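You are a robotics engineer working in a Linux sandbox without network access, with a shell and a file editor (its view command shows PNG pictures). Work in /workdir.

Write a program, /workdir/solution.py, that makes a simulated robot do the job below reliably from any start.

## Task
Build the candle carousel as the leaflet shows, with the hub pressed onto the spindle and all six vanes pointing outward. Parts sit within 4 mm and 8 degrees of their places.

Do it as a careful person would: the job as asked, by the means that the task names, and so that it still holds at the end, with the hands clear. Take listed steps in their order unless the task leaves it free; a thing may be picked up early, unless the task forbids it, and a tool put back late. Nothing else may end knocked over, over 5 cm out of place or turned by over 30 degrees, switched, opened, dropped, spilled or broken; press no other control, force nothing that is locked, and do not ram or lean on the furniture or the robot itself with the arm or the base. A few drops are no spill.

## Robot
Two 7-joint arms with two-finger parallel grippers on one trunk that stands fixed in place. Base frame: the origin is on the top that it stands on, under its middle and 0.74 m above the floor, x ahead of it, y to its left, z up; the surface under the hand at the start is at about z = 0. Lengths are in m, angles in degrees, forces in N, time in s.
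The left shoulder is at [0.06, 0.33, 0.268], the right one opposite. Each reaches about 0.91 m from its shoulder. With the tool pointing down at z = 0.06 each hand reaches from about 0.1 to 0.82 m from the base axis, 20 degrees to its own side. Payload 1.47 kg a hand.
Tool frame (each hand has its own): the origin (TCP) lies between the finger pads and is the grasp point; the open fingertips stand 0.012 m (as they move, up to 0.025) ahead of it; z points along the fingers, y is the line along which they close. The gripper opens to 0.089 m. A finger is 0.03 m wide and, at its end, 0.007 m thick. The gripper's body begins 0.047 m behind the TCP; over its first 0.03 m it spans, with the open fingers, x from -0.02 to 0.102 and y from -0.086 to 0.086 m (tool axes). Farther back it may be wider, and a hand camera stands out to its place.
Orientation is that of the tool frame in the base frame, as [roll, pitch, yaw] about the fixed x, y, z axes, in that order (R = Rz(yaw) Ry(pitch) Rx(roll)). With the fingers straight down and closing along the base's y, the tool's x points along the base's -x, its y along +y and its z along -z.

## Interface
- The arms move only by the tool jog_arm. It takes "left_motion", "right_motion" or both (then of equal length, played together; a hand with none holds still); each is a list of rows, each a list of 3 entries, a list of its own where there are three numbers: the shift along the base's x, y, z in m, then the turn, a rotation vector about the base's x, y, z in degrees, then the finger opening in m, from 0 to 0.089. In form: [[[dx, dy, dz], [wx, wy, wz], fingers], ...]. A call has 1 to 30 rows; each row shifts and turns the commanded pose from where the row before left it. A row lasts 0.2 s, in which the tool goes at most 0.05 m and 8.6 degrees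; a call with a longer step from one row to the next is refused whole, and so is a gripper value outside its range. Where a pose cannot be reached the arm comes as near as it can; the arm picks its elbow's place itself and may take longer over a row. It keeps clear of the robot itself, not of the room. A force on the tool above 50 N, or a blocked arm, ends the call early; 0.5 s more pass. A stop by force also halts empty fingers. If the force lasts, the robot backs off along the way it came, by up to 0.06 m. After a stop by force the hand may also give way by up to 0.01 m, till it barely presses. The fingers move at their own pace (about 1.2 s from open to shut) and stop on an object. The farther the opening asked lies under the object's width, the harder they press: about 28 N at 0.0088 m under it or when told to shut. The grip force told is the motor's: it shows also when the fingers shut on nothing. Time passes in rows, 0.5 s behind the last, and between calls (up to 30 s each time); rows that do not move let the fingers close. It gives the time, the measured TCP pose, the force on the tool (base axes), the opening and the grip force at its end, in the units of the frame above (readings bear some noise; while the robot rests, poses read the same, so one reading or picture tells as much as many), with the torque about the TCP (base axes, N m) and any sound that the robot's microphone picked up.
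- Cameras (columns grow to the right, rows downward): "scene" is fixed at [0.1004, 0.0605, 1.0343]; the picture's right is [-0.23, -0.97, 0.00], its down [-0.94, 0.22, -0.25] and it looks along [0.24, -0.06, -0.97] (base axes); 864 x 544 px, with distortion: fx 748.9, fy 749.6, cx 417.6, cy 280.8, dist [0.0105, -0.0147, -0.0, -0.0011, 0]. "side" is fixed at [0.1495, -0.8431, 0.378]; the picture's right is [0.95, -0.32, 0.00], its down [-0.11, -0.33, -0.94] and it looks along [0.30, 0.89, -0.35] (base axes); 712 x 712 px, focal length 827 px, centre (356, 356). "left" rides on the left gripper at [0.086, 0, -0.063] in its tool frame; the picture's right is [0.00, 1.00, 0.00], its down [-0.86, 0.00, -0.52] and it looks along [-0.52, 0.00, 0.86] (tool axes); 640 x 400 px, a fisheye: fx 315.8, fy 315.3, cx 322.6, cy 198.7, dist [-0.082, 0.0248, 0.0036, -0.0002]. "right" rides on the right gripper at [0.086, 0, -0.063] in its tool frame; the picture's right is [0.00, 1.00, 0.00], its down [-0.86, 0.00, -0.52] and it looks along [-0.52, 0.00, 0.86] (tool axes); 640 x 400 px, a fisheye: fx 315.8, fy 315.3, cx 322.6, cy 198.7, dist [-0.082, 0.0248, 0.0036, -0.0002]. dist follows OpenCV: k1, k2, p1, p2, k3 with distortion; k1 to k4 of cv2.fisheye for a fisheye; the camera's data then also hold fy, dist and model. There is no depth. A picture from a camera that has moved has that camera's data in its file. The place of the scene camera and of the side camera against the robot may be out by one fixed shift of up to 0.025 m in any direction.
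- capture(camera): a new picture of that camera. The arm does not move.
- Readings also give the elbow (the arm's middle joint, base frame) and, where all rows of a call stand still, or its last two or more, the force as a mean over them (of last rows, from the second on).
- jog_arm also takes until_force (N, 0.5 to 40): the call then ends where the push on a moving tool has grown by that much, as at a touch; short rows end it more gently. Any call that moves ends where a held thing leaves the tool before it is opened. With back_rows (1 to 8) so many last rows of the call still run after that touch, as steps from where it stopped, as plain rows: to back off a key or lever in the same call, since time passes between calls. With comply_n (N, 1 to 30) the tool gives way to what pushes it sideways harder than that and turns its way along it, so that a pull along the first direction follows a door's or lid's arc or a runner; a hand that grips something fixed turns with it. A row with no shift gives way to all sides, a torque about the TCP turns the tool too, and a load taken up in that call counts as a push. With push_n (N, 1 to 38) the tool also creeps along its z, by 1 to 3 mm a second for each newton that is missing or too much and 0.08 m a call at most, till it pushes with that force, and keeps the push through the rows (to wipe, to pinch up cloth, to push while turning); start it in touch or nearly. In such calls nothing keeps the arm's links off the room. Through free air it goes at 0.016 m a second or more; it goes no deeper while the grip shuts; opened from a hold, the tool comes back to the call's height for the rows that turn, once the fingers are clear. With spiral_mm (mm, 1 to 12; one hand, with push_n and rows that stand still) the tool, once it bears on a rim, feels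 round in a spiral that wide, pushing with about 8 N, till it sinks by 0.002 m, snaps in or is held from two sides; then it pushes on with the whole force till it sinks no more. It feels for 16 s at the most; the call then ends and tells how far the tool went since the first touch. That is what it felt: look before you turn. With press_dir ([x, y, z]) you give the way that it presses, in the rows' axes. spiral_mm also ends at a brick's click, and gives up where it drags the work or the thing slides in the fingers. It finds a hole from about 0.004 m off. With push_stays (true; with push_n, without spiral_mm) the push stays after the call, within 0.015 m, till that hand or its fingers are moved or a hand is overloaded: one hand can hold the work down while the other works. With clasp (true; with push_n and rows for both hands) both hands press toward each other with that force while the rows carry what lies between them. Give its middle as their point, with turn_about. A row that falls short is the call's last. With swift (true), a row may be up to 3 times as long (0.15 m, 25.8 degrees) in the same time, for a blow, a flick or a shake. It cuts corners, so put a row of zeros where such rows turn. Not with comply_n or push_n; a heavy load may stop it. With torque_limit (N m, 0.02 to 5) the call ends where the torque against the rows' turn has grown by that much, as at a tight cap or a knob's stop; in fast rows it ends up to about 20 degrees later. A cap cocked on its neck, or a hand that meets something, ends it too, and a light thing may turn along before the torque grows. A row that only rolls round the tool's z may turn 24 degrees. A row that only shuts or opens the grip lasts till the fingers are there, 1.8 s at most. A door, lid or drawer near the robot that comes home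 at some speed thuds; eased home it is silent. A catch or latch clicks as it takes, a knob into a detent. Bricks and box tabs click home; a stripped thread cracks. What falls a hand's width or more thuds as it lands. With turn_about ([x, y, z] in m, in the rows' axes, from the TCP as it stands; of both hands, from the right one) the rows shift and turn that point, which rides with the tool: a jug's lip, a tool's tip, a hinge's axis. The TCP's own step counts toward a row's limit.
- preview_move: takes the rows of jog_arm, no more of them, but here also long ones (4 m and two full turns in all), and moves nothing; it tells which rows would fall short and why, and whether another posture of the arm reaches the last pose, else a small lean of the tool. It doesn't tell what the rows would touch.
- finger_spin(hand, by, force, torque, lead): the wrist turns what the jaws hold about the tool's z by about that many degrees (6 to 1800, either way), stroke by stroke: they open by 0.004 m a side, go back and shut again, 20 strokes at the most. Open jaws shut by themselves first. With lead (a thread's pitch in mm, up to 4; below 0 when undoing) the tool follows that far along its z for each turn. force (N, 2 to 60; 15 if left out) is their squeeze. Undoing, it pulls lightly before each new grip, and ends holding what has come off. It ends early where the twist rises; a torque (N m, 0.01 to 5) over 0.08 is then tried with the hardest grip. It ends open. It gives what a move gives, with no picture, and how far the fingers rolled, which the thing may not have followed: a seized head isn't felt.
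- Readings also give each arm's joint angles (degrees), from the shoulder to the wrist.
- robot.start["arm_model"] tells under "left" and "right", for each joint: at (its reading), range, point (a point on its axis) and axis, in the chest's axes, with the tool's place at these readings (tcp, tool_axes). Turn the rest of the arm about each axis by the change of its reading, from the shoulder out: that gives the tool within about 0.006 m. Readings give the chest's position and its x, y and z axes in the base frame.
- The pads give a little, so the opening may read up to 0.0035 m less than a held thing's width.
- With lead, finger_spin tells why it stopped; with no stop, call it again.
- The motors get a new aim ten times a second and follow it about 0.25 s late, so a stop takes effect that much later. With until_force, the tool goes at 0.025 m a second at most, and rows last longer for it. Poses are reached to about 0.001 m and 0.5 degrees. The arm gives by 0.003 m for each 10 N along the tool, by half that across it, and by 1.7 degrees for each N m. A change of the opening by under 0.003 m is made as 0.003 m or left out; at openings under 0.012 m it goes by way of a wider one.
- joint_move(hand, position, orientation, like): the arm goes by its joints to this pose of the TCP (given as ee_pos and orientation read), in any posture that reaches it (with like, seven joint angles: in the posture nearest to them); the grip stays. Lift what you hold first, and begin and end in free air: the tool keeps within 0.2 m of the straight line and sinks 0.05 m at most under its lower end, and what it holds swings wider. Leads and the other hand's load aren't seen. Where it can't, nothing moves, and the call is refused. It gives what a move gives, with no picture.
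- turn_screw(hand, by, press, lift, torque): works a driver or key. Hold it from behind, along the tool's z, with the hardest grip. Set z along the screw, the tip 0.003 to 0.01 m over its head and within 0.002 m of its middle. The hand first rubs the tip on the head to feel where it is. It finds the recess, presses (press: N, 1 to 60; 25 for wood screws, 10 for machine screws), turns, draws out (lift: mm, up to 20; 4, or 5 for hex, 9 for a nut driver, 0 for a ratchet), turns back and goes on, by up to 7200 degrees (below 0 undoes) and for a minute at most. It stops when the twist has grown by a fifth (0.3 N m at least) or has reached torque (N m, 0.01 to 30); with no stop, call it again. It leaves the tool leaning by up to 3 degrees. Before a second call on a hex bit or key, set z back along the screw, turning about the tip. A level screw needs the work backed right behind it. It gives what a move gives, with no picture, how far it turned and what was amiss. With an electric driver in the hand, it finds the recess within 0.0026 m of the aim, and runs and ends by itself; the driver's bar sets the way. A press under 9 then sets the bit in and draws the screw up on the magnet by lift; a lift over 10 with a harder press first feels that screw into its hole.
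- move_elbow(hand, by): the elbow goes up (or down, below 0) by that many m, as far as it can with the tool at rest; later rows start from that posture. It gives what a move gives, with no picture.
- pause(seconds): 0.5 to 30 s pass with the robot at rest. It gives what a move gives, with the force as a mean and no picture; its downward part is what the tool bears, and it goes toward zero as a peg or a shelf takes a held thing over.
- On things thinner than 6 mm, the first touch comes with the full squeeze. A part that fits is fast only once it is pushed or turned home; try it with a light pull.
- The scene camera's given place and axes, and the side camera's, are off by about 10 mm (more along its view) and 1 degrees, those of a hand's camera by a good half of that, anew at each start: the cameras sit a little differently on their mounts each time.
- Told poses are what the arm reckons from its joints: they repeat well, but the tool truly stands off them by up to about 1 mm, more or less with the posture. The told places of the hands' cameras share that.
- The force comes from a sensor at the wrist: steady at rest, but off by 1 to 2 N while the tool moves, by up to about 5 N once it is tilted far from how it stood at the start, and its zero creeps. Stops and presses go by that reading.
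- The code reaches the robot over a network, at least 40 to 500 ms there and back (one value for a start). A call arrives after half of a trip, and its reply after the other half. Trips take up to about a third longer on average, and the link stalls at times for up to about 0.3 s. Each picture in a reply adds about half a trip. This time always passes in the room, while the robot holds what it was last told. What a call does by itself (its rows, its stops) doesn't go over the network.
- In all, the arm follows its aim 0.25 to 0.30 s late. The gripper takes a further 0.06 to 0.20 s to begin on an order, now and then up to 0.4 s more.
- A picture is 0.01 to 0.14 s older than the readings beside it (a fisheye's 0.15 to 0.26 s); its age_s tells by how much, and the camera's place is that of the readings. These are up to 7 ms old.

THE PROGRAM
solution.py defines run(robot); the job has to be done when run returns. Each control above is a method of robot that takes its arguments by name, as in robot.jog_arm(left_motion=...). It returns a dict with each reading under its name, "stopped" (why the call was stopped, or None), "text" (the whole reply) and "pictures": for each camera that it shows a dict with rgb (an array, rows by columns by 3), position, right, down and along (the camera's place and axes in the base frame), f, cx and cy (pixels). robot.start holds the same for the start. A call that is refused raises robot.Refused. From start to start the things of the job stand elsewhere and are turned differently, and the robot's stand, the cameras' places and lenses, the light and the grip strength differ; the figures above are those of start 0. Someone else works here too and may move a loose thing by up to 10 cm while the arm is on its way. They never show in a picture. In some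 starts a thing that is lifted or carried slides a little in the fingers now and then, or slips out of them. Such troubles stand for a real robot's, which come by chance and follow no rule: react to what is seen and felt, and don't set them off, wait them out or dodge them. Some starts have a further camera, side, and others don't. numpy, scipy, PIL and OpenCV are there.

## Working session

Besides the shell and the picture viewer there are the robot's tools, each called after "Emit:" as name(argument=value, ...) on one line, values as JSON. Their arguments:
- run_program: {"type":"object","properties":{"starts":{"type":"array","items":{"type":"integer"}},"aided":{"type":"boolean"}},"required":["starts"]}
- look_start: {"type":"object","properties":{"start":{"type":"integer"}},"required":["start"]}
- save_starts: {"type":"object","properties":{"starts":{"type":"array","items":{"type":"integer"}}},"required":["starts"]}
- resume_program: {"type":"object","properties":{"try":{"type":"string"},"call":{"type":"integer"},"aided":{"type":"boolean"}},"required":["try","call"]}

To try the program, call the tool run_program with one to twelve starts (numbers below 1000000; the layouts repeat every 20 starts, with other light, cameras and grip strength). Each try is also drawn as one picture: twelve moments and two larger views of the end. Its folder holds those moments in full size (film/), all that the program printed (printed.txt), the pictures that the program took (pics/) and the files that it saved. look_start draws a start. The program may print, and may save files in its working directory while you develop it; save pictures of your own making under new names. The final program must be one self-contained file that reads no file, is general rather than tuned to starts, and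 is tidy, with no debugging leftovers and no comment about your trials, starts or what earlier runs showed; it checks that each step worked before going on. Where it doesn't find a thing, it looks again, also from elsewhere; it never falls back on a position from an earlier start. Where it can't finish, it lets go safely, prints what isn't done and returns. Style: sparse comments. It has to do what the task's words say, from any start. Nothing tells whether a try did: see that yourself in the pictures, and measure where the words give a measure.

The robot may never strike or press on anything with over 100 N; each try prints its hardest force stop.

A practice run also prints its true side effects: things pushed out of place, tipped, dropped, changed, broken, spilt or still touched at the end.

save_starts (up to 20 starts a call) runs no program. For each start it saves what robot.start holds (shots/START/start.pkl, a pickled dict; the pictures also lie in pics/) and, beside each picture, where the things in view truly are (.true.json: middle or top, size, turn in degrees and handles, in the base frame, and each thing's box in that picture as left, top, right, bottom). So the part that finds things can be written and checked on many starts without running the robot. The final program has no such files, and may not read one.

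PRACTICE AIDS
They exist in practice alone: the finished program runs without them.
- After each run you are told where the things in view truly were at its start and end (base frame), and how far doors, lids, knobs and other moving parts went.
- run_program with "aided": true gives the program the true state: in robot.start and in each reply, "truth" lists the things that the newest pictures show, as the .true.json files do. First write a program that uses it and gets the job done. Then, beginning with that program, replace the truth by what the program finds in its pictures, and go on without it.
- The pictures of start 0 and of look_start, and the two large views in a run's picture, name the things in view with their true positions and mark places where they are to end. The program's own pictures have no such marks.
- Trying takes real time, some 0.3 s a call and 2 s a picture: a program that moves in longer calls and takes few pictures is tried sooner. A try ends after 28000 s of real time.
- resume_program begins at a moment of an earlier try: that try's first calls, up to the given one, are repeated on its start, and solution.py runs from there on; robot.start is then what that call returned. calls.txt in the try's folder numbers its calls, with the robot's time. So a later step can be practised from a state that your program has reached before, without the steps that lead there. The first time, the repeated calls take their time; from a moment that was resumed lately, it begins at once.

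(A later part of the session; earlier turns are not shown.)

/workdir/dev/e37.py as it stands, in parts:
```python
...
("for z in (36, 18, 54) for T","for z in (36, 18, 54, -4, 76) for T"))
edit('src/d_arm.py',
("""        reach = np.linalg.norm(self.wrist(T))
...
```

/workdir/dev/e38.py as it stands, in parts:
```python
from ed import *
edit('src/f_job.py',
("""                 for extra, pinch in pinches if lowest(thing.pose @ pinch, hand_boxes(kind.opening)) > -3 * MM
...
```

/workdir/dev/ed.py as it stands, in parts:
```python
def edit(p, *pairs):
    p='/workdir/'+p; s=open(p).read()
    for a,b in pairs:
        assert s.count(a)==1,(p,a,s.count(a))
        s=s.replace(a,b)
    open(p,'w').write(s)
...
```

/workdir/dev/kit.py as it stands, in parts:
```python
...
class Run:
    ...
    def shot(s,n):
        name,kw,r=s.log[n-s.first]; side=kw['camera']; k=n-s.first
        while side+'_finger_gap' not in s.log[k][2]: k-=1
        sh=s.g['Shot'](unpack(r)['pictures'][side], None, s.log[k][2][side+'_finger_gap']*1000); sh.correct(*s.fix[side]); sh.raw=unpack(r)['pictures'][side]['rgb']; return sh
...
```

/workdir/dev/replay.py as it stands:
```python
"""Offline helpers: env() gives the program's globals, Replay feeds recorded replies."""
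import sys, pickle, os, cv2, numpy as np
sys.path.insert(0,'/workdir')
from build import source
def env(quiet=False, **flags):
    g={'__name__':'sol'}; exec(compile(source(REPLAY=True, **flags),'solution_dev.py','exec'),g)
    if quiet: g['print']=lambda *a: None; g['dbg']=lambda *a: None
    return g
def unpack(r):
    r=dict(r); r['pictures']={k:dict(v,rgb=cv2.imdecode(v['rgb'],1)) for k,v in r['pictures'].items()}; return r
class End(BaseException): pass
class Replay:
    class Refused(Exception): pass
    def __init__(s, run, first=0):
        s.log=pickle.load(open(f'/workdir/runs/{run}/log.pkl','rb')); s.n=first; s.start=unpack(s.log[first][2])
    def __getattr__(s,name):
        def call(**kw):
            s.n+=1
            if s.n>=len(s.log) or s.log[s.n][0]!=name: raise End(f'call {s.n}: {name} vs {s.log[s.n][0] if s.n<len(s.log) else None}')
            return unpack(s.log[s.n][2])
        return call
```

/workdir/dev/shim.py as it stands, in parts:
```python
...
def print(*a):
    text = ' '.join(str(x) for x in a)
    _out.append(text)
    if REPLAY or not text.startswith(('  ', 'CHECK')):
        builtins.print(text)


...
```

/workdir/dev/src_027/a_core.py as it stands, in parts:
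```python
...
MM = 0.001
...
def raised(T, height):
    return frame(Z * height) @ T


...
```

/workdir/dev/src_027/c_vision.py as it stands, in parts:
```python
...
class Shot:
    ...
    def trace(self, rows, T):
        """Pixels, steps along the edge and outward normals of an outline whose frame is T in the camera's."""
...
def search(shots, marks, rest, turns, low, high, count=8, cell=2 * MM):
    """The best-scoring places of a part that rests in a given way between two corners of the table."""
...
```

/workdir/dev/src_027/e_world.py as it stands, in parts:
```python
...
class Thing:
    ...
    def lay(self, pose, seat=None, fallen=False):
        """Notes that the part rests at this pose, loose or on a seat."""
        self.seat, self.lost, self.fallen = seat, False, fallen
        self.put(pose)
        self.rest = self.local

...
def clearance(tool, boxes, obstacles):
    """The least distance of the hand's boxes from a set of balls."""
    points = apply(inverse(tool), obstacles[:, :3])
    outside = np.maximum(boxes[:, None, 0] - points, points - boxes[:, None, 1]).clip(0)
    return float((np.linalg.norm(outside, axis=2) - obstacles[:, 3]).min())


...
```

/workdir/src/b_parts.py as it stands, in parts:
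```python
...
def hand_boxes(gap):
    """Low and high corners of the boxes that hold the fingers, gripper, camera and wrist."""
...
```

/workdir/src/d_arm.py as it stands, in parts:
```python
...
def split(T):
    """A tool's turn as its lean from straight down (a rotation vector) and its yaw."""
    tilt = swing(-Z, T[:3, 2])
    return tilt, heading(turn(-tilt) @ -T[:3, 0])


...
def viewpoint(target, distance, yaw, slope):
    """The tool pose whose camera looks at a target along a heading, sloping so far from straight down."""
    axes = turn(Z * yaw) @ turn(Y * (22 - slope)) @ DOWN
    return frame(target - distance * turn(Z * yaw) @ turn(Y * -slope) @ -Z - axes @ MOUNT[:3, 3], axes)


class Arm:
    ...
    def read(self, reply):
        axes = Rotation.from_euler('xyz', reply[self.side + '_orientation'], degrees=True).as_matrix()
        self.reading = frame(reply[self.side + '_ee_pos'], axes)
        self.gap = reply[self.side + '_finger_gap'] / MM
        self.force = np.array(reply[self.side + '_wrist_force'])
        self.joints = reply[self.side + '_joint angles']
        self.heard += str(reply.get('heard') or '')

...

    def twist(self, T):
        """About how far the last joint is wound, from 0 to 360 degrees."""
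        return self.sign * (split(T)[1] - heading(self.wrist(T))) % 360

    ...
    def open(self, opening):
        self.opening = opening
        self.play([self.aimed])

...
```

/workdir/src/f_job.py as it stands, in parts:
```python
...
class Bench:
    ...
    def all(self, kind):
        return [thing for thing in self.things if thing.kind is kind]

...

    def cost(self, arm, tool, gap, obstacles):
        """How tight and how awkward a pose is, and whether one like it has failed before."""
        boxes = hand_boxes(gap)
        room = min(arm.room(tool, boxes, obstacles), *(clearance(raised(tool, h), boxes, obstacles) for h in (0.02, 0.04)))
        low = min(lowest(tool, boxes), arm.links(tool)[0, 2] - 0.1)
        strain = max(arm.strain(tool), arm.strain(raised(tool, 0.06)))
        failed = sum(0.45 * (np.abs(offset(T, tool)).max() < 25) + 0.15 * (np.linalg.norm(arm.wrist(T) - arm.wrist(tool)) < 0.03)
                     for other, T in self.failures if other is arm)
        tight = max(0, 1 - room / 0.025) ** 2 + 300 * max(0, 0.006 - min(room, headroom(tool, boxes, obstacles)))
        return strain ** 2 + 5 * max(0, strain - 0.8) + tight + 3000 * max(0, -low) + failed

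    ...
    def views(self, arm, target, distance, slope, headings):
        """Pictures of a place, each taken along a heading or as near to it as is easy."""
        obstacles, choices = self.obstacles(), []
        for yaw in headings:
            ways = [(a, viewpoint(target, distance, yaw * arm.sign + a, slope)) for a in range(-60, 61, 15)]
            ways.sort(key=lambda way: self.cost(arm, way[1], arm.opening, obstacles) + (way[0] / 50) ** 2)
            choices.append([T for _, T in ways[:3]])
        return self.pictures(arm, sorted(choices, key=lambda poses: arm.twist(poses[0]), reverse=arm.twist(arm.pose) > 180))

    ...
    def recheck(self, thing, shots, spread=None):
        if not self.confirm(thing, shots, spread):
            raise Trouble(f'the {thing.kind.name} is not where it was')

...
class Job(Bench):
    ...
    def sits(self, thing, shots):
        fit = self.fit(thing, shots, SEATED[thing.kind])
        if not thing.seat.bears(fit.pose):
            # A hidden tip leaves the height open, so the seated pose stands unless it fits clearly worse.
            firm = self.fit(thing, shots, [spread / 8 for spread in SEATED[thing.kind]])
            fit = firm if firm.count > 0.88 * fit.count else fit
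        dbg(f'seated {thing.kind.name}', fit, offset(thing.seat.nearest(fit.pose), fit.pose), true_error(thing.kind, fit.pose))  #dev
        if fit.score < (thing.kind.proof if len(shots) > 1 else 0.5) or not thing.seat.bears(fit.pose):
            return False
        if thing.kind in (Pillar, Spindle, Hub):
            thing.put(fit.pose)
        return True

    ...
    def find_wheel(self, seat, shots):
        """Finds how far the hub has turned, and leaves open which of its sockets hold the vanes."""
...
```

```bash
cd /workdir; cat src/b_parts.py
```

```text
# ---------------------------------------------------------------- the hand and the parts

DOWN = np.diag([-1.0, 1.0, -1.0])
MOUNT = frame([0.0863, 0, -0.0631], turn(Y * -31.13) @ turn(Z * 90))


def fingertip(gap):
    """How far the fingertips stand ahead of the TCP at an opening, both in mm."""
    return np.sqrt(51 ** 2 - (gap / 2 - 10.5) ** 2) - 27.7


def finger_outline(gap):
    tip, rows = fingertip(gap), []
    for s in (-1, 1):
        y = s * (gap / 2 + 0.2)
        rows += [line((-15, y, tip - 22), (-15, y, tip - 3), (0, -s, 0), DARK, 10),
                 line((-12, y, tip + 0.3), (12, y, tip + 0.3), (0, -s, 1), DARK, 10),
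                 line((15, y + s * 3, tip - 0.15), (15, y + s * 6, tip - 0.15), Z, DARK, 4),
                 line((15, y + s * 7.1, tip - 9), (15, y + s * 7.1, tip - 1), Y * s, DARK, 6)]
    return np.vstack(rows)


def finger_solids(gap):
    tip, solids = fingertip(gap), []
    for s in (-1, 1):
        for width, inner, outer, end in ((15.5, -0.6, 8.5, tip + 1.5), (12, 0, 17, tip - 6), (19, 1, 26, -14), (19, 1, 50, -28)):
            low, high = sorted([s * (gap / 2 + inner), s * (gap / 2 + outer)])
            solids.append(block((-width, low, -80), (width, high, end)))
    return solids


def hand_boxes(gap):
    """Low and high corners of the boxes that hold the fingers, gripper, camera and wrist."""
    tip, h = fingertip(gap) + 1, gap / 2
    return np.array([[(-15, -h - 7, -22), (15, h + 7, tip)], [(-10, -h - 15, -22), (10, h + 15, tip - 8)],
                     [(-18, -h - 32, -40), (18, h + 32, -18)], [(-22, -h - 46, -77), (22, h + 46, -40)],
                     [(-48, -58, -130), (48, 58, -77)], [(60, -20, -90), (104, 20, -45)],
                     [(30, -12, -135), (90, 12, -70)], [(-62, -62, -310), (62, 62, -130)]]) * MM


def hold(at, tilt=0.0, yaw=0.0):
    """A tool pose in a part's frame: the camera is on the part's -x side at yaw 0, and tilt lowers it."""
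    return frame(np.array(at) * MM, turn(Z * yaw) @ turn(Y * -tilt) @ DOWN)


def slanted(z, tilt, depth):
    """A tilted hold in which the pads' leading corner reaches past the part's z axis by a depth."""
    s, c = np.sin(np.radians(tilt)), np.cos(np.radians(tilt))
    return hold((depth - 23 * s - 15 * abs(c), 0, z + 23 * c - 15 * s * np.clip(3 * c, -1, 1)), tilt)


def pinching(at, closing, toward, depth, tilts=(90,)):
    """Tool poses that close along one direction on a point, and come at it about along another."""
    place = frame(np.array(at) * MM, np.column_stack([toward, closing, np.cross(toward, closing)]))
    return [place @ slanted(0, tilt, depth) @ spin(a) for tilt in tilts for a in (0, 180)]


def lying(z, pitch=90.0):
    return frame(Z * z * MM, turn(Y * pitch))


class Kind:
    """What is known of a kind of part.

    rests, marks: how it stands at first, and the probes that find it there; rack: the height of what it stands in.
    falls, flips, trail: the same for a fallen part, with its look-alike turns; the first fall suits a hold.
    holds, slants: tool poses for mounting it; pinches: more of them, only for laying it out anew.
    proof: the share of its outline that pictures from all round have to show for it to count as seated.
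    """
    rack, plugs, slants, proof = 0, [], [], 0.43
    slides = [(0.6, 0.4, -9, 0.02), (3, 5, -30, 0.09)]


class Base(Kind):
    name, turns, cell = 'base', range(0, 180, 3), 3
    rests = [frame()]
    spread = (4, 4, 0.5, 0.1, 0.1, 3)
    cups = [level(a)[:2] * 82 for a in (45, 135, 225, 315)]
    edges = np.vstack([ring(102, 22, WALNUT, count=60), ring(8.1, 32.5, BRASS)]
                      + [ring(5.1, 22, DARK, (x, 0), 16) for x in (-62, 62)]
                      + [ring(r, z, BRASS, c) for c in cups for r, z in ((17.05, 25.6), (10.1, 40.1))])
    solids = [post((0, 102), (22, 102))] + [post((22, 10.1), (40, 10.1), c) for c in cups]
    room = np.vstack([balls(circle(90, 11, count=30), 12), balls(circle(62, 11, count=20), 11)]
                     + [balls([[*c, 28]], 15) for c in cups])
    marks = np.vstack([probes(circle(13, 26, c, 6), circle(23, 22, c, 6), yellow=2) for c in cups]
                      + [probes(circle(5, 32, count=4), circle(16, 22, count=4), yellow=2)]
                      + [probes([x, 0, 22], circle(10, 22, (x, 0), 4), bright=-2) for x in (-62, 62)])

    @staticmethod
    def outline(eye):
        return Base.edges


class Pillar(Kind):
    name, turns, cell = 'pillar', [0], 2
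    notch, depth, slack, squeeze = 15, 15, 5, 0
    rests, rack = [frame(Z * 5 * MM)], 20
    spread = (4, 4, 0.4, 0.2, 0.2, 0)
    width, opening, symmetry = 18, 38, 15
    holds, slants = [hold((0, 0, 157))], [slanted(147, tilt, 6) for tilt in (45, 60, 30)]
    pinches = [T for z in (88, 48, 128, 15, 160) for T in pinching(Z * z, Y, X, 5, (90, 70, 110))]
    shaft = [(41, 7.0), (52, 7.6), (68, 8.4), (85, 7.9), (100, 7.4), (116, 6.95), (130, 6.8)]
    solids = [post((0, 4.6), (15, 4.6)), post((15, 9), (35, 9)), post((35, 6.8), (137, 6.8)),
              post((137, 9), (160, 9)), post((160, 3.8), (174, 3.4))]
    room = balls([[0, 0, z] for z in range(6, 172, 11)], 9)
    marks = stem_probes(range(35, 166, 13), 17, yellow=6)
    falls, flips = [lying(9), lying(28)], [frame(), about((0, 0, 88), Y * 180)]
    trail = np.vstack([side_probes([Z * z for z in range(8, 175, 16)], 16, bright=1.5, yellow=3),
                       probes([Z * 10, Z * 20, Z * 155, Z * 167], [Z * -10, Z * -16, Z * 193, Z * 187], bright=1.5, yellow=3)])

    @staticmethod
    def outline(eye):
        return np.vstack([flanks(eye, [(2, 4.6), (13, 4.6)], PALE, 3), arc(eye, 4, 0, 1, PALE, 4),
                          flanks(eye, [(16, 9), (34, 9)], PALE), flanks(eye, Pillar.shaft, PALE, 8),
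                          flanks(eye, [(138, 9), (159, 9)], PALE, 3), flanks(eye, [(161, 3.95), (171, 3.95), (177, 2.3)], PALE, 3),
                          arc(eye, 9, 15, 1, PALE), arc(eye, 9, 160, -1, PALE, 10), arc(eye, 9, 160, 1, EITHER),
                          arc(eye, 2.3, 177.3, -1, PALE, 4)])


class Taper(Kind):
    name, turns, cell = 'taper', [0], 2
    notch, depth, slack, squeeze = 15, 18, 2, 9
    rests, rack = [frame(Z * 4 * MM)], 20
    spread = (4, 4, 0.4, 0.3, 0.3, 0)
    width, opening, symmetry = 14, 32, 15
    holds, slants = [hold((0, 0, 67), tilt) for tilt in (10, 20, 30)], [slanted(57, tilt, 4.5) for tilt in (45, 30)]
    pinches = [T for z in (36, 18, 54, -4, 76) for T in pinching(Z * z, Y, X, 4, (90, 70, 110))]
    solids = [post((0, 6.8), (68, 6.8)), post((68, 6.8), (79, 2.5))]
    slides = Kind.slides[:1]
    room = balls([[0, 0, z] for z in range(6, 82, 9)], 7)
    marks = stem_probes(range(30, 75, 8), 14, yellow=1.5)
    falls, flips = [lying(7), lying(28)], [frame(), about((0, 0, 38), Y * 180)]
    trail = np.vstack([side_probes([Z * z for z in range(6, 72, 9)], 13, yellow=1.5),
                       probes([Z * 5, Z * 9, Z * 66, Z * 70], [Z * -7, Z * -11, Z * 91, Z * 87], yellow=1.5)])

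    @staticmethod
    def outline(eye):
        return np.vstack([flanks(eye, [(2, 6.75), (14, 6.95), (66, 6.95), (75, 5.6), (79.5, 2.4)], WAX, 3.5),
                          arc(eye, 6.4, 0.9, 1, WAX, 10), arc(eye, 2, 79.9, -1, WAX, 4)])


class Spindle(Kind):
    name, turns, cell = 'spindle', [0], 2
    notch, depth, slack, squeeze = 15, 26.5, 5, 0
    rests, rack = [frame(Z * 4 * MM)], 30
    spread = (4, 4, 0.4, 0.3, 0.3, 0)
    width, opening, symmetry = 5, 30, 15
    holds, slants = [hold((0, 0, 196))], [slanted(z, tilt, 8) for z, tilt in ((155, 45), (155, 36), (172, 36), (168, 45))]
    pinches = [spin(roll) @ T for z, tilts in ((152, (90, 70)), (180, (90, 60)), (6, (90, 110, 130)))
               for T in pinching(Z * z, Y, X, 5, tilts) for roll in (0, -30, 30)]
    solids = [post((29, 44), (35, 44)), post((108, 7.7), (132, 7.7)), post((35, 2.5), (219, 2.5))]
    room = np.vstack([balls(circle(36, 34, count=14), 9), balls(circle(27, 58, count=8), 14), balls(circle(27, 82, count=8), 10),
                      balls([[0, 0, z] for z in (112, 128)], 9), balls([[0, 0, z] for z in (3, 15, *range(140, 220, 7))], 4)])
    marks = np.vstack([probes(circle(40, 35, count=16), circle(50, 35, count=16), bright=2, yellow=2),
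                       stem_probes((112, 120, 128), 15, yellow=-1.5)])
    falls, flips = [lying(51, 103), lying(50, 95), lying(25, 55)], [frame()]
    trail = np.vstack([side_probes([Z * z for z in (112, 117, 123, 128)], 15, yellow=-1.5),
                       side_probes([Z * z for z in (8, 145, 165, 185, 205)], 9, bright=2),
                       probes([[0, y, 32] for y in (-40, -33, 33, 40)], [[0, y, 32] for y in (-52, -58, 58, 52)], bright=1.5, yellow=3)])

    @staticmethod
    def outline(eye):
        return np.vstack([arc(eye, 44.7, 30.5, 1, BRIGHT, 20, 80), arc(eye, 44.7, 34, -1, BRIGHT, 20, 80),
                          flanks(eye, [(110, 8), (130, 8)], RED, 2),
                          arc(eye, 7, 108, 1, RED), arc(eye, 7, 132, -1, RED),
                          flanks(eye, [(3, 2.4), (19, 2.4)], EITHER, 4), flanks(eye, [(138, 2.4), (218, 2.4)], EITHER, 4),
                          arc(eye, 2, 219.5, -1, EITHER, 3)])


class Bridge(Kind):
    name, turns, cell = 'bridge', range(0, 180, 3), 2
    notch, depth, slack, squeeze = 180, 60, 5, 0
    rests = [frame()]
    spread = (4, 4, 0.4, 0.2, 0.2, 4)
    width, opening, symmetry = 22, 44, 180
    holds = [hold((-32, 0, 26))]
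    pinches = [T for x in (0, -45, 45) for T in pinching((x, 0, 6), Y, -Z, 3, (90, 70, 110))]
    edges = np.vstack([ring(4, 12, DARK, (x, 0), 20) for x in (-62, 62)] + [ring(2.5, 12, DARK, count=16)]
                      + [line((-74, 11 * s, 12), (74, 11 * s, 12), Y * s, WALNUT, 20) for s in (-1, 1)]
                      + [line((76 * s, -9, 12), (76 * s, 9, 12), X * s, WALNUT, 4) for s in (-1, 1)])
    solids = [block((-76, -11, 0), (76, 11, 12))]
    plugs = [post((9, 5.5), (14, 5.5), (x, 0)) for x in (-62, 0, 62)]
    room = balls([[x, y, 6] for x in range(-70, 71, 10) for y in (-5, 5)], 7)
    marks = np.vstack([probes([x, 0, 12], [[x - 9, 0, 12], [x + 9, 0, 12], [x, 7, 12], [x, -7, 12]], bright=-2.5) for x in (-62, 0, 62)]
                      + [probes([x, 5 * s, 12], [x, 20 * s, 6], yellow=-7) for x in (-70, -45, -20, 20, 45, 70) for s in (-1, 1)])
    falls, flips, trail = [frame(Z * z * MM) for z in (0, 12, 24, 175)], [frame()], marks

    @staticmethod
    def outline(eye):
        return Bridge.edges


class Hub(Kind):
    name, turns, cell = 'hub', range(0, 60, 6), 2
    notch, depth, slack, squeeze = 60, 23, 5, 0
    rests = [frame()]
    spread = (4, 4, 0.4, 0.2, 0.2, 6)
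    width, opening, symmetry = 56, 80, 60
    top, socket = 24, 19
    holds = [hold((0, 0, 24), tilt, yaw) for tilt in (0, 15) for yaw in (0, 20, 40)]
    pinches = [T for a in range(0, 180, 15) for b in range(0, 360, 20) for T in pinching(Z * 12, level(a), turn(level(a) * b) @ Z, 10)]
    edges = np.vstack([ring(28.05, 24, BRIGHT, count=48)]
                      + [line(c + 3.7 * u - 2.6 * v, c + 3.7 * u + 2.6 * v, u, DARK, 3)
                         for a in range(0, 360, 60) for c in [level(a) * 19 + Z * 23.3]
                         for b in range(a, a + 360, 90) for u, v in [(level(b), level(b + 90))]])
    solids = [post((0, 28), (23.2, 28)), post((24, 8.5), (33, 8.5)), post((33, 8.5), (41, 4))]
    room = np.vstack([balls(circle(17, 12, count=10), 13), balls([[0, 0, 32]], 9)])
    marks = np.vstack([probes(circle(19, 23, count=6), circle(19, 24, count=12)[1::2], bright=-1.5),
                       probes(circle(19, 23, count=6), circle(26, 24, count=6), bright=-1.5),
                       probes(circle(24, 24, count=12)[1::2], circle(44, 12, count=12)[1::2], bright=2.5),
                       probes([0, 0, 30], circle(19, 24, count=12)[1::4], yellow=3)])
    falls = [frame(Z * z * MM) for z in (0, 14, 30)]
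    flips = [about((0, 0, 12), level(a) * b) @ spin(a) for a in range(0, 360, 30) for b in (10, 90, 146)]
    trail = probes(circle(9, 12, count=10), circle(40, 12, count=10), bright=2)

    @staticmethod
    def outline(eye):
        if unit(eye)[2] > 0.6:
            return Hub.edges
        return np.vstack([arc(eye, 28, 0, 1, LIGHT_WOOD, 20, 85), arc(eye, 28, 24, -1, LIGHT_WOOD, 20, 85),
                          flanks(eye, [(1, 28), (23, 28)], LIGHT_WOOD, 3), flanks(eye, [(25, 8.5), (33, 8.3), (40, 4.5)], WAX, 3)])


class Vane(Kind):
    """Its frame lies on the peg's axis under the stem, with x toward the blade's tip."""
    name, turns, cell = 'vane', range(0, 360, 5), 3
    notch, depth, slack, squeeze = 360, 15, 5, 0
    rests, rack = [frame(Z * 28 * MM, turn(Y * 2.5))], 28
    spread = (4, 4, 1, 1.5, 1.5, 4)
    width, opening, symmetry, proof = 10, 23, 360, 0.33
    holds = [hold((18.5, 0, 25.9)), hold((21, 0, 27.5), -10), hold((24.3, 0, 28.5), -20)]
    pinches = (pinching((0, 0, -7), X, Z, 4.5, range(30, 151, 15))
               + [T for a in range(0, 360, 90) for T in pinching((21, 0, 5.5), turn(X * a) @ Y, turn(X * a) @ Z, 2, (90, 75, 105))])
    blade = frame(Z * 5.5 * MM, turn(X * 25))
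    flare = np.array([[-0.225, s * 0.975, 0, -1 * MM] for s in (-1, 1)])
    solids = [block((-4.5, -5, 0), (41.5, 5, 11))] + placed([np.vstack([block((37, -21, -1), (95, 21, 1)), flare])], blade)
    slides = [(0.6, 0.4, -9, 0.02), (0.7, 4, -0.1, 0.05)]
    room = np.vstack([balls([[x, 0, 5.5] for x in range(0, 42, 8)], 6), balls([[0, 0, -4], [0, 0, -11]], 4.5),
                      balls(apply(blade, np.array([[48, 0, 0], [62, 7, 0], [62, -7, 0], [76, 11, 0], [76, -11, 0],
                                                   [88, 14, 0], [88, 0, 0], [88, -14, 0]]) * MM) / MM, 8)])
    marks = np.vstack([probes([x, 0, 11], [[x, -15, 9], [x, 15, 9]], bright=2) for x in (0, 10, 20, 30)]
                      + [probes([0, 0, 11], [-15, 0, 9], bright=2)]
                      + [probes([x, s * (w - 5), 5.5 + s * 0.45 * (w - 5)], [x, s * (w + 7), 5.5 + s * 0.45 * w], bright=1.6)
                         for x, w in ((50, 11.5), (65, 14.5), (78, 17), (88, 19)) for s in (-1, 1)]
                      + [probes([91, y, 5.5 + 0.45 * y], [102, y, 5.5 + 0.45 * y], bright=1.6) for y in (-10, 0, 10)])
    falls = [frame(Z * 14 * MM, turn(Y * 11) @ turn(X * -25))] + [frame(Z * z * MM) for z in (3, 190, 230)]
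    flips = [about((0, 0, 5.5), X * a) for a in range(0, 360, 36)]
    trail = np.vstack([side_probes([[x, 0, 5.5] for x in (0, 10, 20, 30)], 14, bright=2.2),
                       side_probes([[x, 0, 5.5] for x in (50, 62, 74, 86)], 27, bright=1.8),
                       probes([[x, 0, 5.5] for x in (0, 4, 84, 90)], [[x, 0, 5.5] for x in (-12, -16, 108, 104)], bright=2)])

    @staticmethod
    def outline(eye):
        e, across, up = eye / MM, Vane.blade[:3, 1], Vane.blade[:3, 2]
        over, stem = np.copysign(1, (e - Z * 5.5) @ up), box_outline(eye, (-4.5, -5.05, 0), (41.5, 5.05, 11), LIGHT_WOOD, 3.5)
        rows = [stem[stem[:, 0] < 35 * MM], box_outline(eye, (-3.5, -3.55, -14.1), (3.5, 3.55, -2), BIRCH, 2)]
        for s in (-1, 1):
            face = Z * 5.5 + up * over * (-0.9 if s * e @ across > 16 else 0.9)
            rows.append(line(face + X * 39 + across * s * 10.1, face + X * 89 + across * s * 21.6, across * s, LIGHT_WOOD, 14))
        face, z = Z * 5.5 + up * over * (-0.9 if e[0] > 96 else 0.9), 11 * (e[2] > 5.5)
        rows += [line(face + X * 96.1 - across * 17, face + X * 96.1 + across * 17, X, LIGHT_WOOD, 10),
                 line((41.5, -4, z), (41.5, 4, z), X, EITHER, 5)]
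        if e[0] < -4.5:
            rows.append(line((-4.5, -4, z), (-4.5, 4, z), -X, EITHER, 5))
        return np.vstack(rows)
```

```bash
cd /workdir/dev; cat > e70.py <<'EOF'
from ed import *
edit('src/f_job.py',
('''    def cost(self, arm, tool, gap, obstacles):
        """How tight and how awkward a pose is, and whether one like it has failed before."""
        boxes = hand_boxes(gap)
        room = min(arm.room(tool, boxes, obstacles), *(clearance(raised(tool, h), boxes, obstacles) for h in (0.02, 0.04)))
        low''','''    def cost(self, arm, tool, gap, obstacles):
        """How tight and how awkward a pose is, and whether one like it has failed before."""
        boxes = hand_boxes(gap)
        room = arm.leeway(tool, boxes, obstacles)
        low'''),
('''        """Pictures of a place, each taken along a heading or as near to it as is easy."""
        obstacles, choices = self.obstacles(), []
        for yaw in headings:
            ways = [(a, viewpoint(target, distance, yaw * arm.sign + a, slope)) for a in range(-60, 61, 15)]
            ways.sort(key=lambda way: self.cost(arm, way[1], arm.opening, obstacles) + (way[0] / 50) ** 2)
            choices.append([T for _, T in ways[:3]])
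        return''','''        """Pictures of a place, each taken along a heading and from a distance, or as near to these as is easy."""
        obstacles, choices = self.obstacles(), []
        for yaw in headings:
            ways = [(self.cost(arm, T, arm.opening, obstacles) + (a / 50) ** 2 + 30 * back, T)
                    for a in range(-60, 61, 15) for back in (0, 0.07, 0.14)
                    for T in [viewpoint(target, distance + back, yaw * arm.sign + a, slope)]
                    if arm.leeway(T, hand_boxes(arm.opening), obstacles) > 8 * MM]
            choices += [[T for _, T in sorted(ways, key=lambda way: way[0])[:3]]] * bool(ways)
        return'''),
('''            fit = firm if firm.count > 0.88 * fit.count else fit''',
'''            share = 0.7 if thing.kind is Taper and self.hub.seat else 0.88
            fit = firm if firm.count > share * fit.count else fit'''))
edit('src/d_arm.py',
('''    def twist(self, T):''','''    def leeway(self, T, boxes, obstacles):
        """The least room at a pose and on the last of the way down to it."""
        return min(self.room(T, boxes, obstacles), *(clearance(raised(T, h), boxes, obstacles) for h in (0.02, 0.04)))

    def twist(self, T):'''))
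EOF
PYTHONPATH=. python3 e70.py; cd ..; python3 build.py; cd dev; cat kit.py | head -60; python3 t25.py 029_start167 766 2>&1 | tail
```

```text
1966 lines
import sys, pickle, os, glob, cv2, numpy as np
sys.path.insert(0,'/workdir'); sys.path.insert(0,'/workdir/dev')
from replay import *
np.set_printoptions(precision=2, suppress=True, linewidth=200)
class Run:
    def __init__(s, g, run, first=0):
        s.g=g; s.run=run; s.first=first; s.log=pickle.load(open(f'/workdir/runs/{run}/log.pkl','rb'))
        st=sorted(glob.glob(f'/workdir/runs/{run}/state_*.pkl'))
        s.fix=dict(zip(('left','right'),[(a.get('told_mount',g['MOUNT']),a['fix']) for a in pickle.load(open(st[0],'rb'))[1]]))
    def reply(s,n): return s.log[n-s.first][2]
    def shot(s,n):
        name,kw,r=s.log[n-s.first]; side=kw['camera']; k=n-s.first
        while side+'_finger_gap' not in s.log[k][2]: k-=1
        sh=s.g['Shot'](unpack(r)['pictures'][side], None, s.log[k][2][side+'_finger_gap']*1000); sh.correct(*s.fix[side]); sh.raw=unpack(r)['pictures'][side]['rgb']; return sh
    def truth(s,n,name=None):
        return [t for t in s.reply(n).get('truth') or [] if name in (None,t['name'])]
def crop(shot, pts, k=6, pad=25):
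    at=shot.project(pts); lo=np.clip(at.min(0)-pad,0,None).astype(int); hi=np.minimum(at.max(0)+pad,[640,400]).astype(int)
    im=cv2.resize(shot.raw[lo[1]:hi[1],lo[0]:hi[0]],None,fx=k,fy=k,interpolation=cv2.INTER_CUBIC).copy()
    return im, lambda p: (shot.project(p)-lo+0.5)*k-0.5
def save(ims,name='s'):
    h=max(i.shape[0] for i in ims)
    cv2.imwrite(f'/workdir/v/{name}.png',np.hstack([np.pad(i,((0,h-i.shape[0]),(0,4),(0,0))) for i in ims])[...,::-1])
0 [-0.12  0.13 -0.31 -0.5  -0.41  0.  ] 72 39 [-0.14  0.11 -0.   -0.53 -0.4   0.  ] 75 38
1 [-0.06  0.32 -0.92  0.15  0.8   0.  ] 84 18 [ 0.02  0.42 -0.02  0.27  0.69  0.  ] 84 18
2 [ 0.5   0.27  0.98 -0.23 -0.27  0.  ] 74 19 [ 0.53  0.24  0.02 -0.26 -0.31  0.  ] 73 19
3 [ 0.21  0.73 -2.56  0.02  0.07  0.  ] 91 19 [0.17 0.93 0.09 0.31 0.15 0.  ] 88 22
```

```bash
cd /workdir/dev; cat > t31.py <<'EOF'
from kit import *
import re,time
g=env(True); run=sys.argv[1]; last=int(sys.argv[2])
first=int(re.search(r'#(\d+)',open(f'/workdir/runs/{run}/trace.txt').read()).group(1))
R=Run(g,run); 
tot=max(int(x) for x in re.findall(r'#(\d+)',open(f'/workdir/runs/{run}/trace.txt').read())); R.first=tot-len(R.log)+1; print(first,R.first)
st=max((int(f.split('_')[-1][:-4]),f) for f in glob.glob(f'/workdir/runs/{run}/state_*.pkl') if int(f.split('_')[-1][:-4])<last)[1]
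job=g['Job'](Replay(run)); g['restore'](job,st)
shots=[R.shot(n+R.first) for n,(name,kw,r) in enumerate(R.log) if name=='capture' and n+R.first<=last][-4:]
g['dbg']=lambda *a:None; job.recheck(job.base,shots); job.find_wheel(job.seats[8],shots)
for s,t in zip(job.seats[-6:],job.all(g['Vane'])): t.lay(s.pose,s)
for i,t in enumerate(job.all(g['Taper'])):
    f=job.fit(t,shots,g['SEATED'][t.kind]); f2=job.fit(t,shots,[s/8 for s in g['SEATED'][t.kind]]); print(i,f.x,f.count,f.faults,f2.x,f2.count,f2.faults, f2.score, job.sits(t,shots))
arm=job.arms[0]; arm.opening=89
job.pictures=lambda arm,ch:[print([g['_p'](T) for T in c],[round(arm.leeway(T,g['hand_boxes'](89),job.obstacles())*1000) for T in c]) for c in ch]
t=time.time(); job.views(arm,np.array([.328,.057,.14]),.22,25,(60,180,300)); print(time.time()-t)
for yaw in (60,180,300):
  print([round(arm.leeway(g['viewpoint'](np.array([.328,.057,.14]),.22,yaw+a,25),g['hand_boxes'](89),job.obstacles())*1000) for a in range(-60,61,15)])
EOF
python3 t31.py 029_start167 766
```

```text
182 178
0 [-0.32 -0.19  5.07 -1.26  0.28  0.  ] 85 41 [-0.    0.04  0.   -0.6   0.03  0.  ] 73 42 0.6347826086956522 True
1 [ 0.18  0.08 -0.6  -0.3   0.94  0.  ] 83 19 [ 0.06  0.02 -0.01 -0.27  0.8   0.  ] 82 20 0.803921568627451 True
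2 [ 0.77  0.26  0.42 -0.37 -0.31  0.  ] 69 29 [ 0.04  0.02 -0.01 -0.37  0.35  0.  ] 67 29 0.6979166666666666 True
3 [ 0.11  0.54  0.65 -0.19  0.63  0.  ] 84 28 [ 0.03  0.03  0.07 -0.45  0.51  0.  ] 82 32 0.7192982456140351 True
['[326.25  53.98 280.89] yaw -120.0 lean [ 2.6 -1.5]', '[325.53  54.53 280.89] yaw -135.0 lean [ 2.12 -2.12]', '[327.1   53.63 280.89] yaw -105.0 lean [ 2.9  -0.78]'] [23, 25, 23]
['[331.49  57.   280.89] yaw -0.0 lean [0. 3.]', '[331.37  56.1  280.89] yaw -15.0 lean [0.78 2.9 ]', '[331.37  57.9  280.89] yaw 15.0 lean [-0.78  2.9 ]'] [27, 27, 28]
['[328.    60.49 280.89] yaw 90.0 lean [-3.  0.]', '[327.1   60.37 280.89] yaw 105.0 lean [-2.9  -0.78]', '[328.9   60.37 280.89] yaw 75.0 lean [-2.9   0.78]'] [24, 23, 24]
0.1536421775817871
[26, 26, 26, 25, 23, 23, 23, 24, 24]
[24, 26, 26, 27, 27, 28, 29, 29, 26]
[26, 24, 24, 23, 23, 23, 24, 25, 26]
```

```bash
cd /workdir/dev; sed -i 's/\.057,\.14\]/.057,.062]/g' t31.py; python3 t31.py 029_start167 766 | tail -7
```

```text
['[311.46  28.36 266.33] yaw -120.0 lean [ 2.6 -1.5]', '[319.44  25.05 266.33] yaw -105.0 lean [ 2.9  -0.78]', '[304.61  33.61 266.33] yaw -135.0 lean [ 2.12 -2.12]'] [9, 10, 9]
['[359.95  65.56 266.33] yaw 15.0 lean [-0.78  2.9 ]', '[361.08  57.   266.33] yaw -0.0 lean [0. 3.]', '[359.95  48.44 266.33] yaw -15.0 lean [0.78 2.9 ]'] [15, 11, 8]
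['[319.44  88.95 266.33] yaw 105.0 lean [-2.9  -0.78]', '[328.    90.08 266.33] yaw 90.0 lean [-3.  0.]', '[336.56  88.95 266.33] yaw 75.0 lean [-2.9   0.78]'] [13, 10, 9]
0.12618136405944824
[-8, -8, -8, -8, -8, -8, -8, -8, -8]
[-8, -8, -8, -8, -8, -8, -8, -8, -8]
[-8, -8, -8, -8, -8, -8, -8, -8, -8]
```

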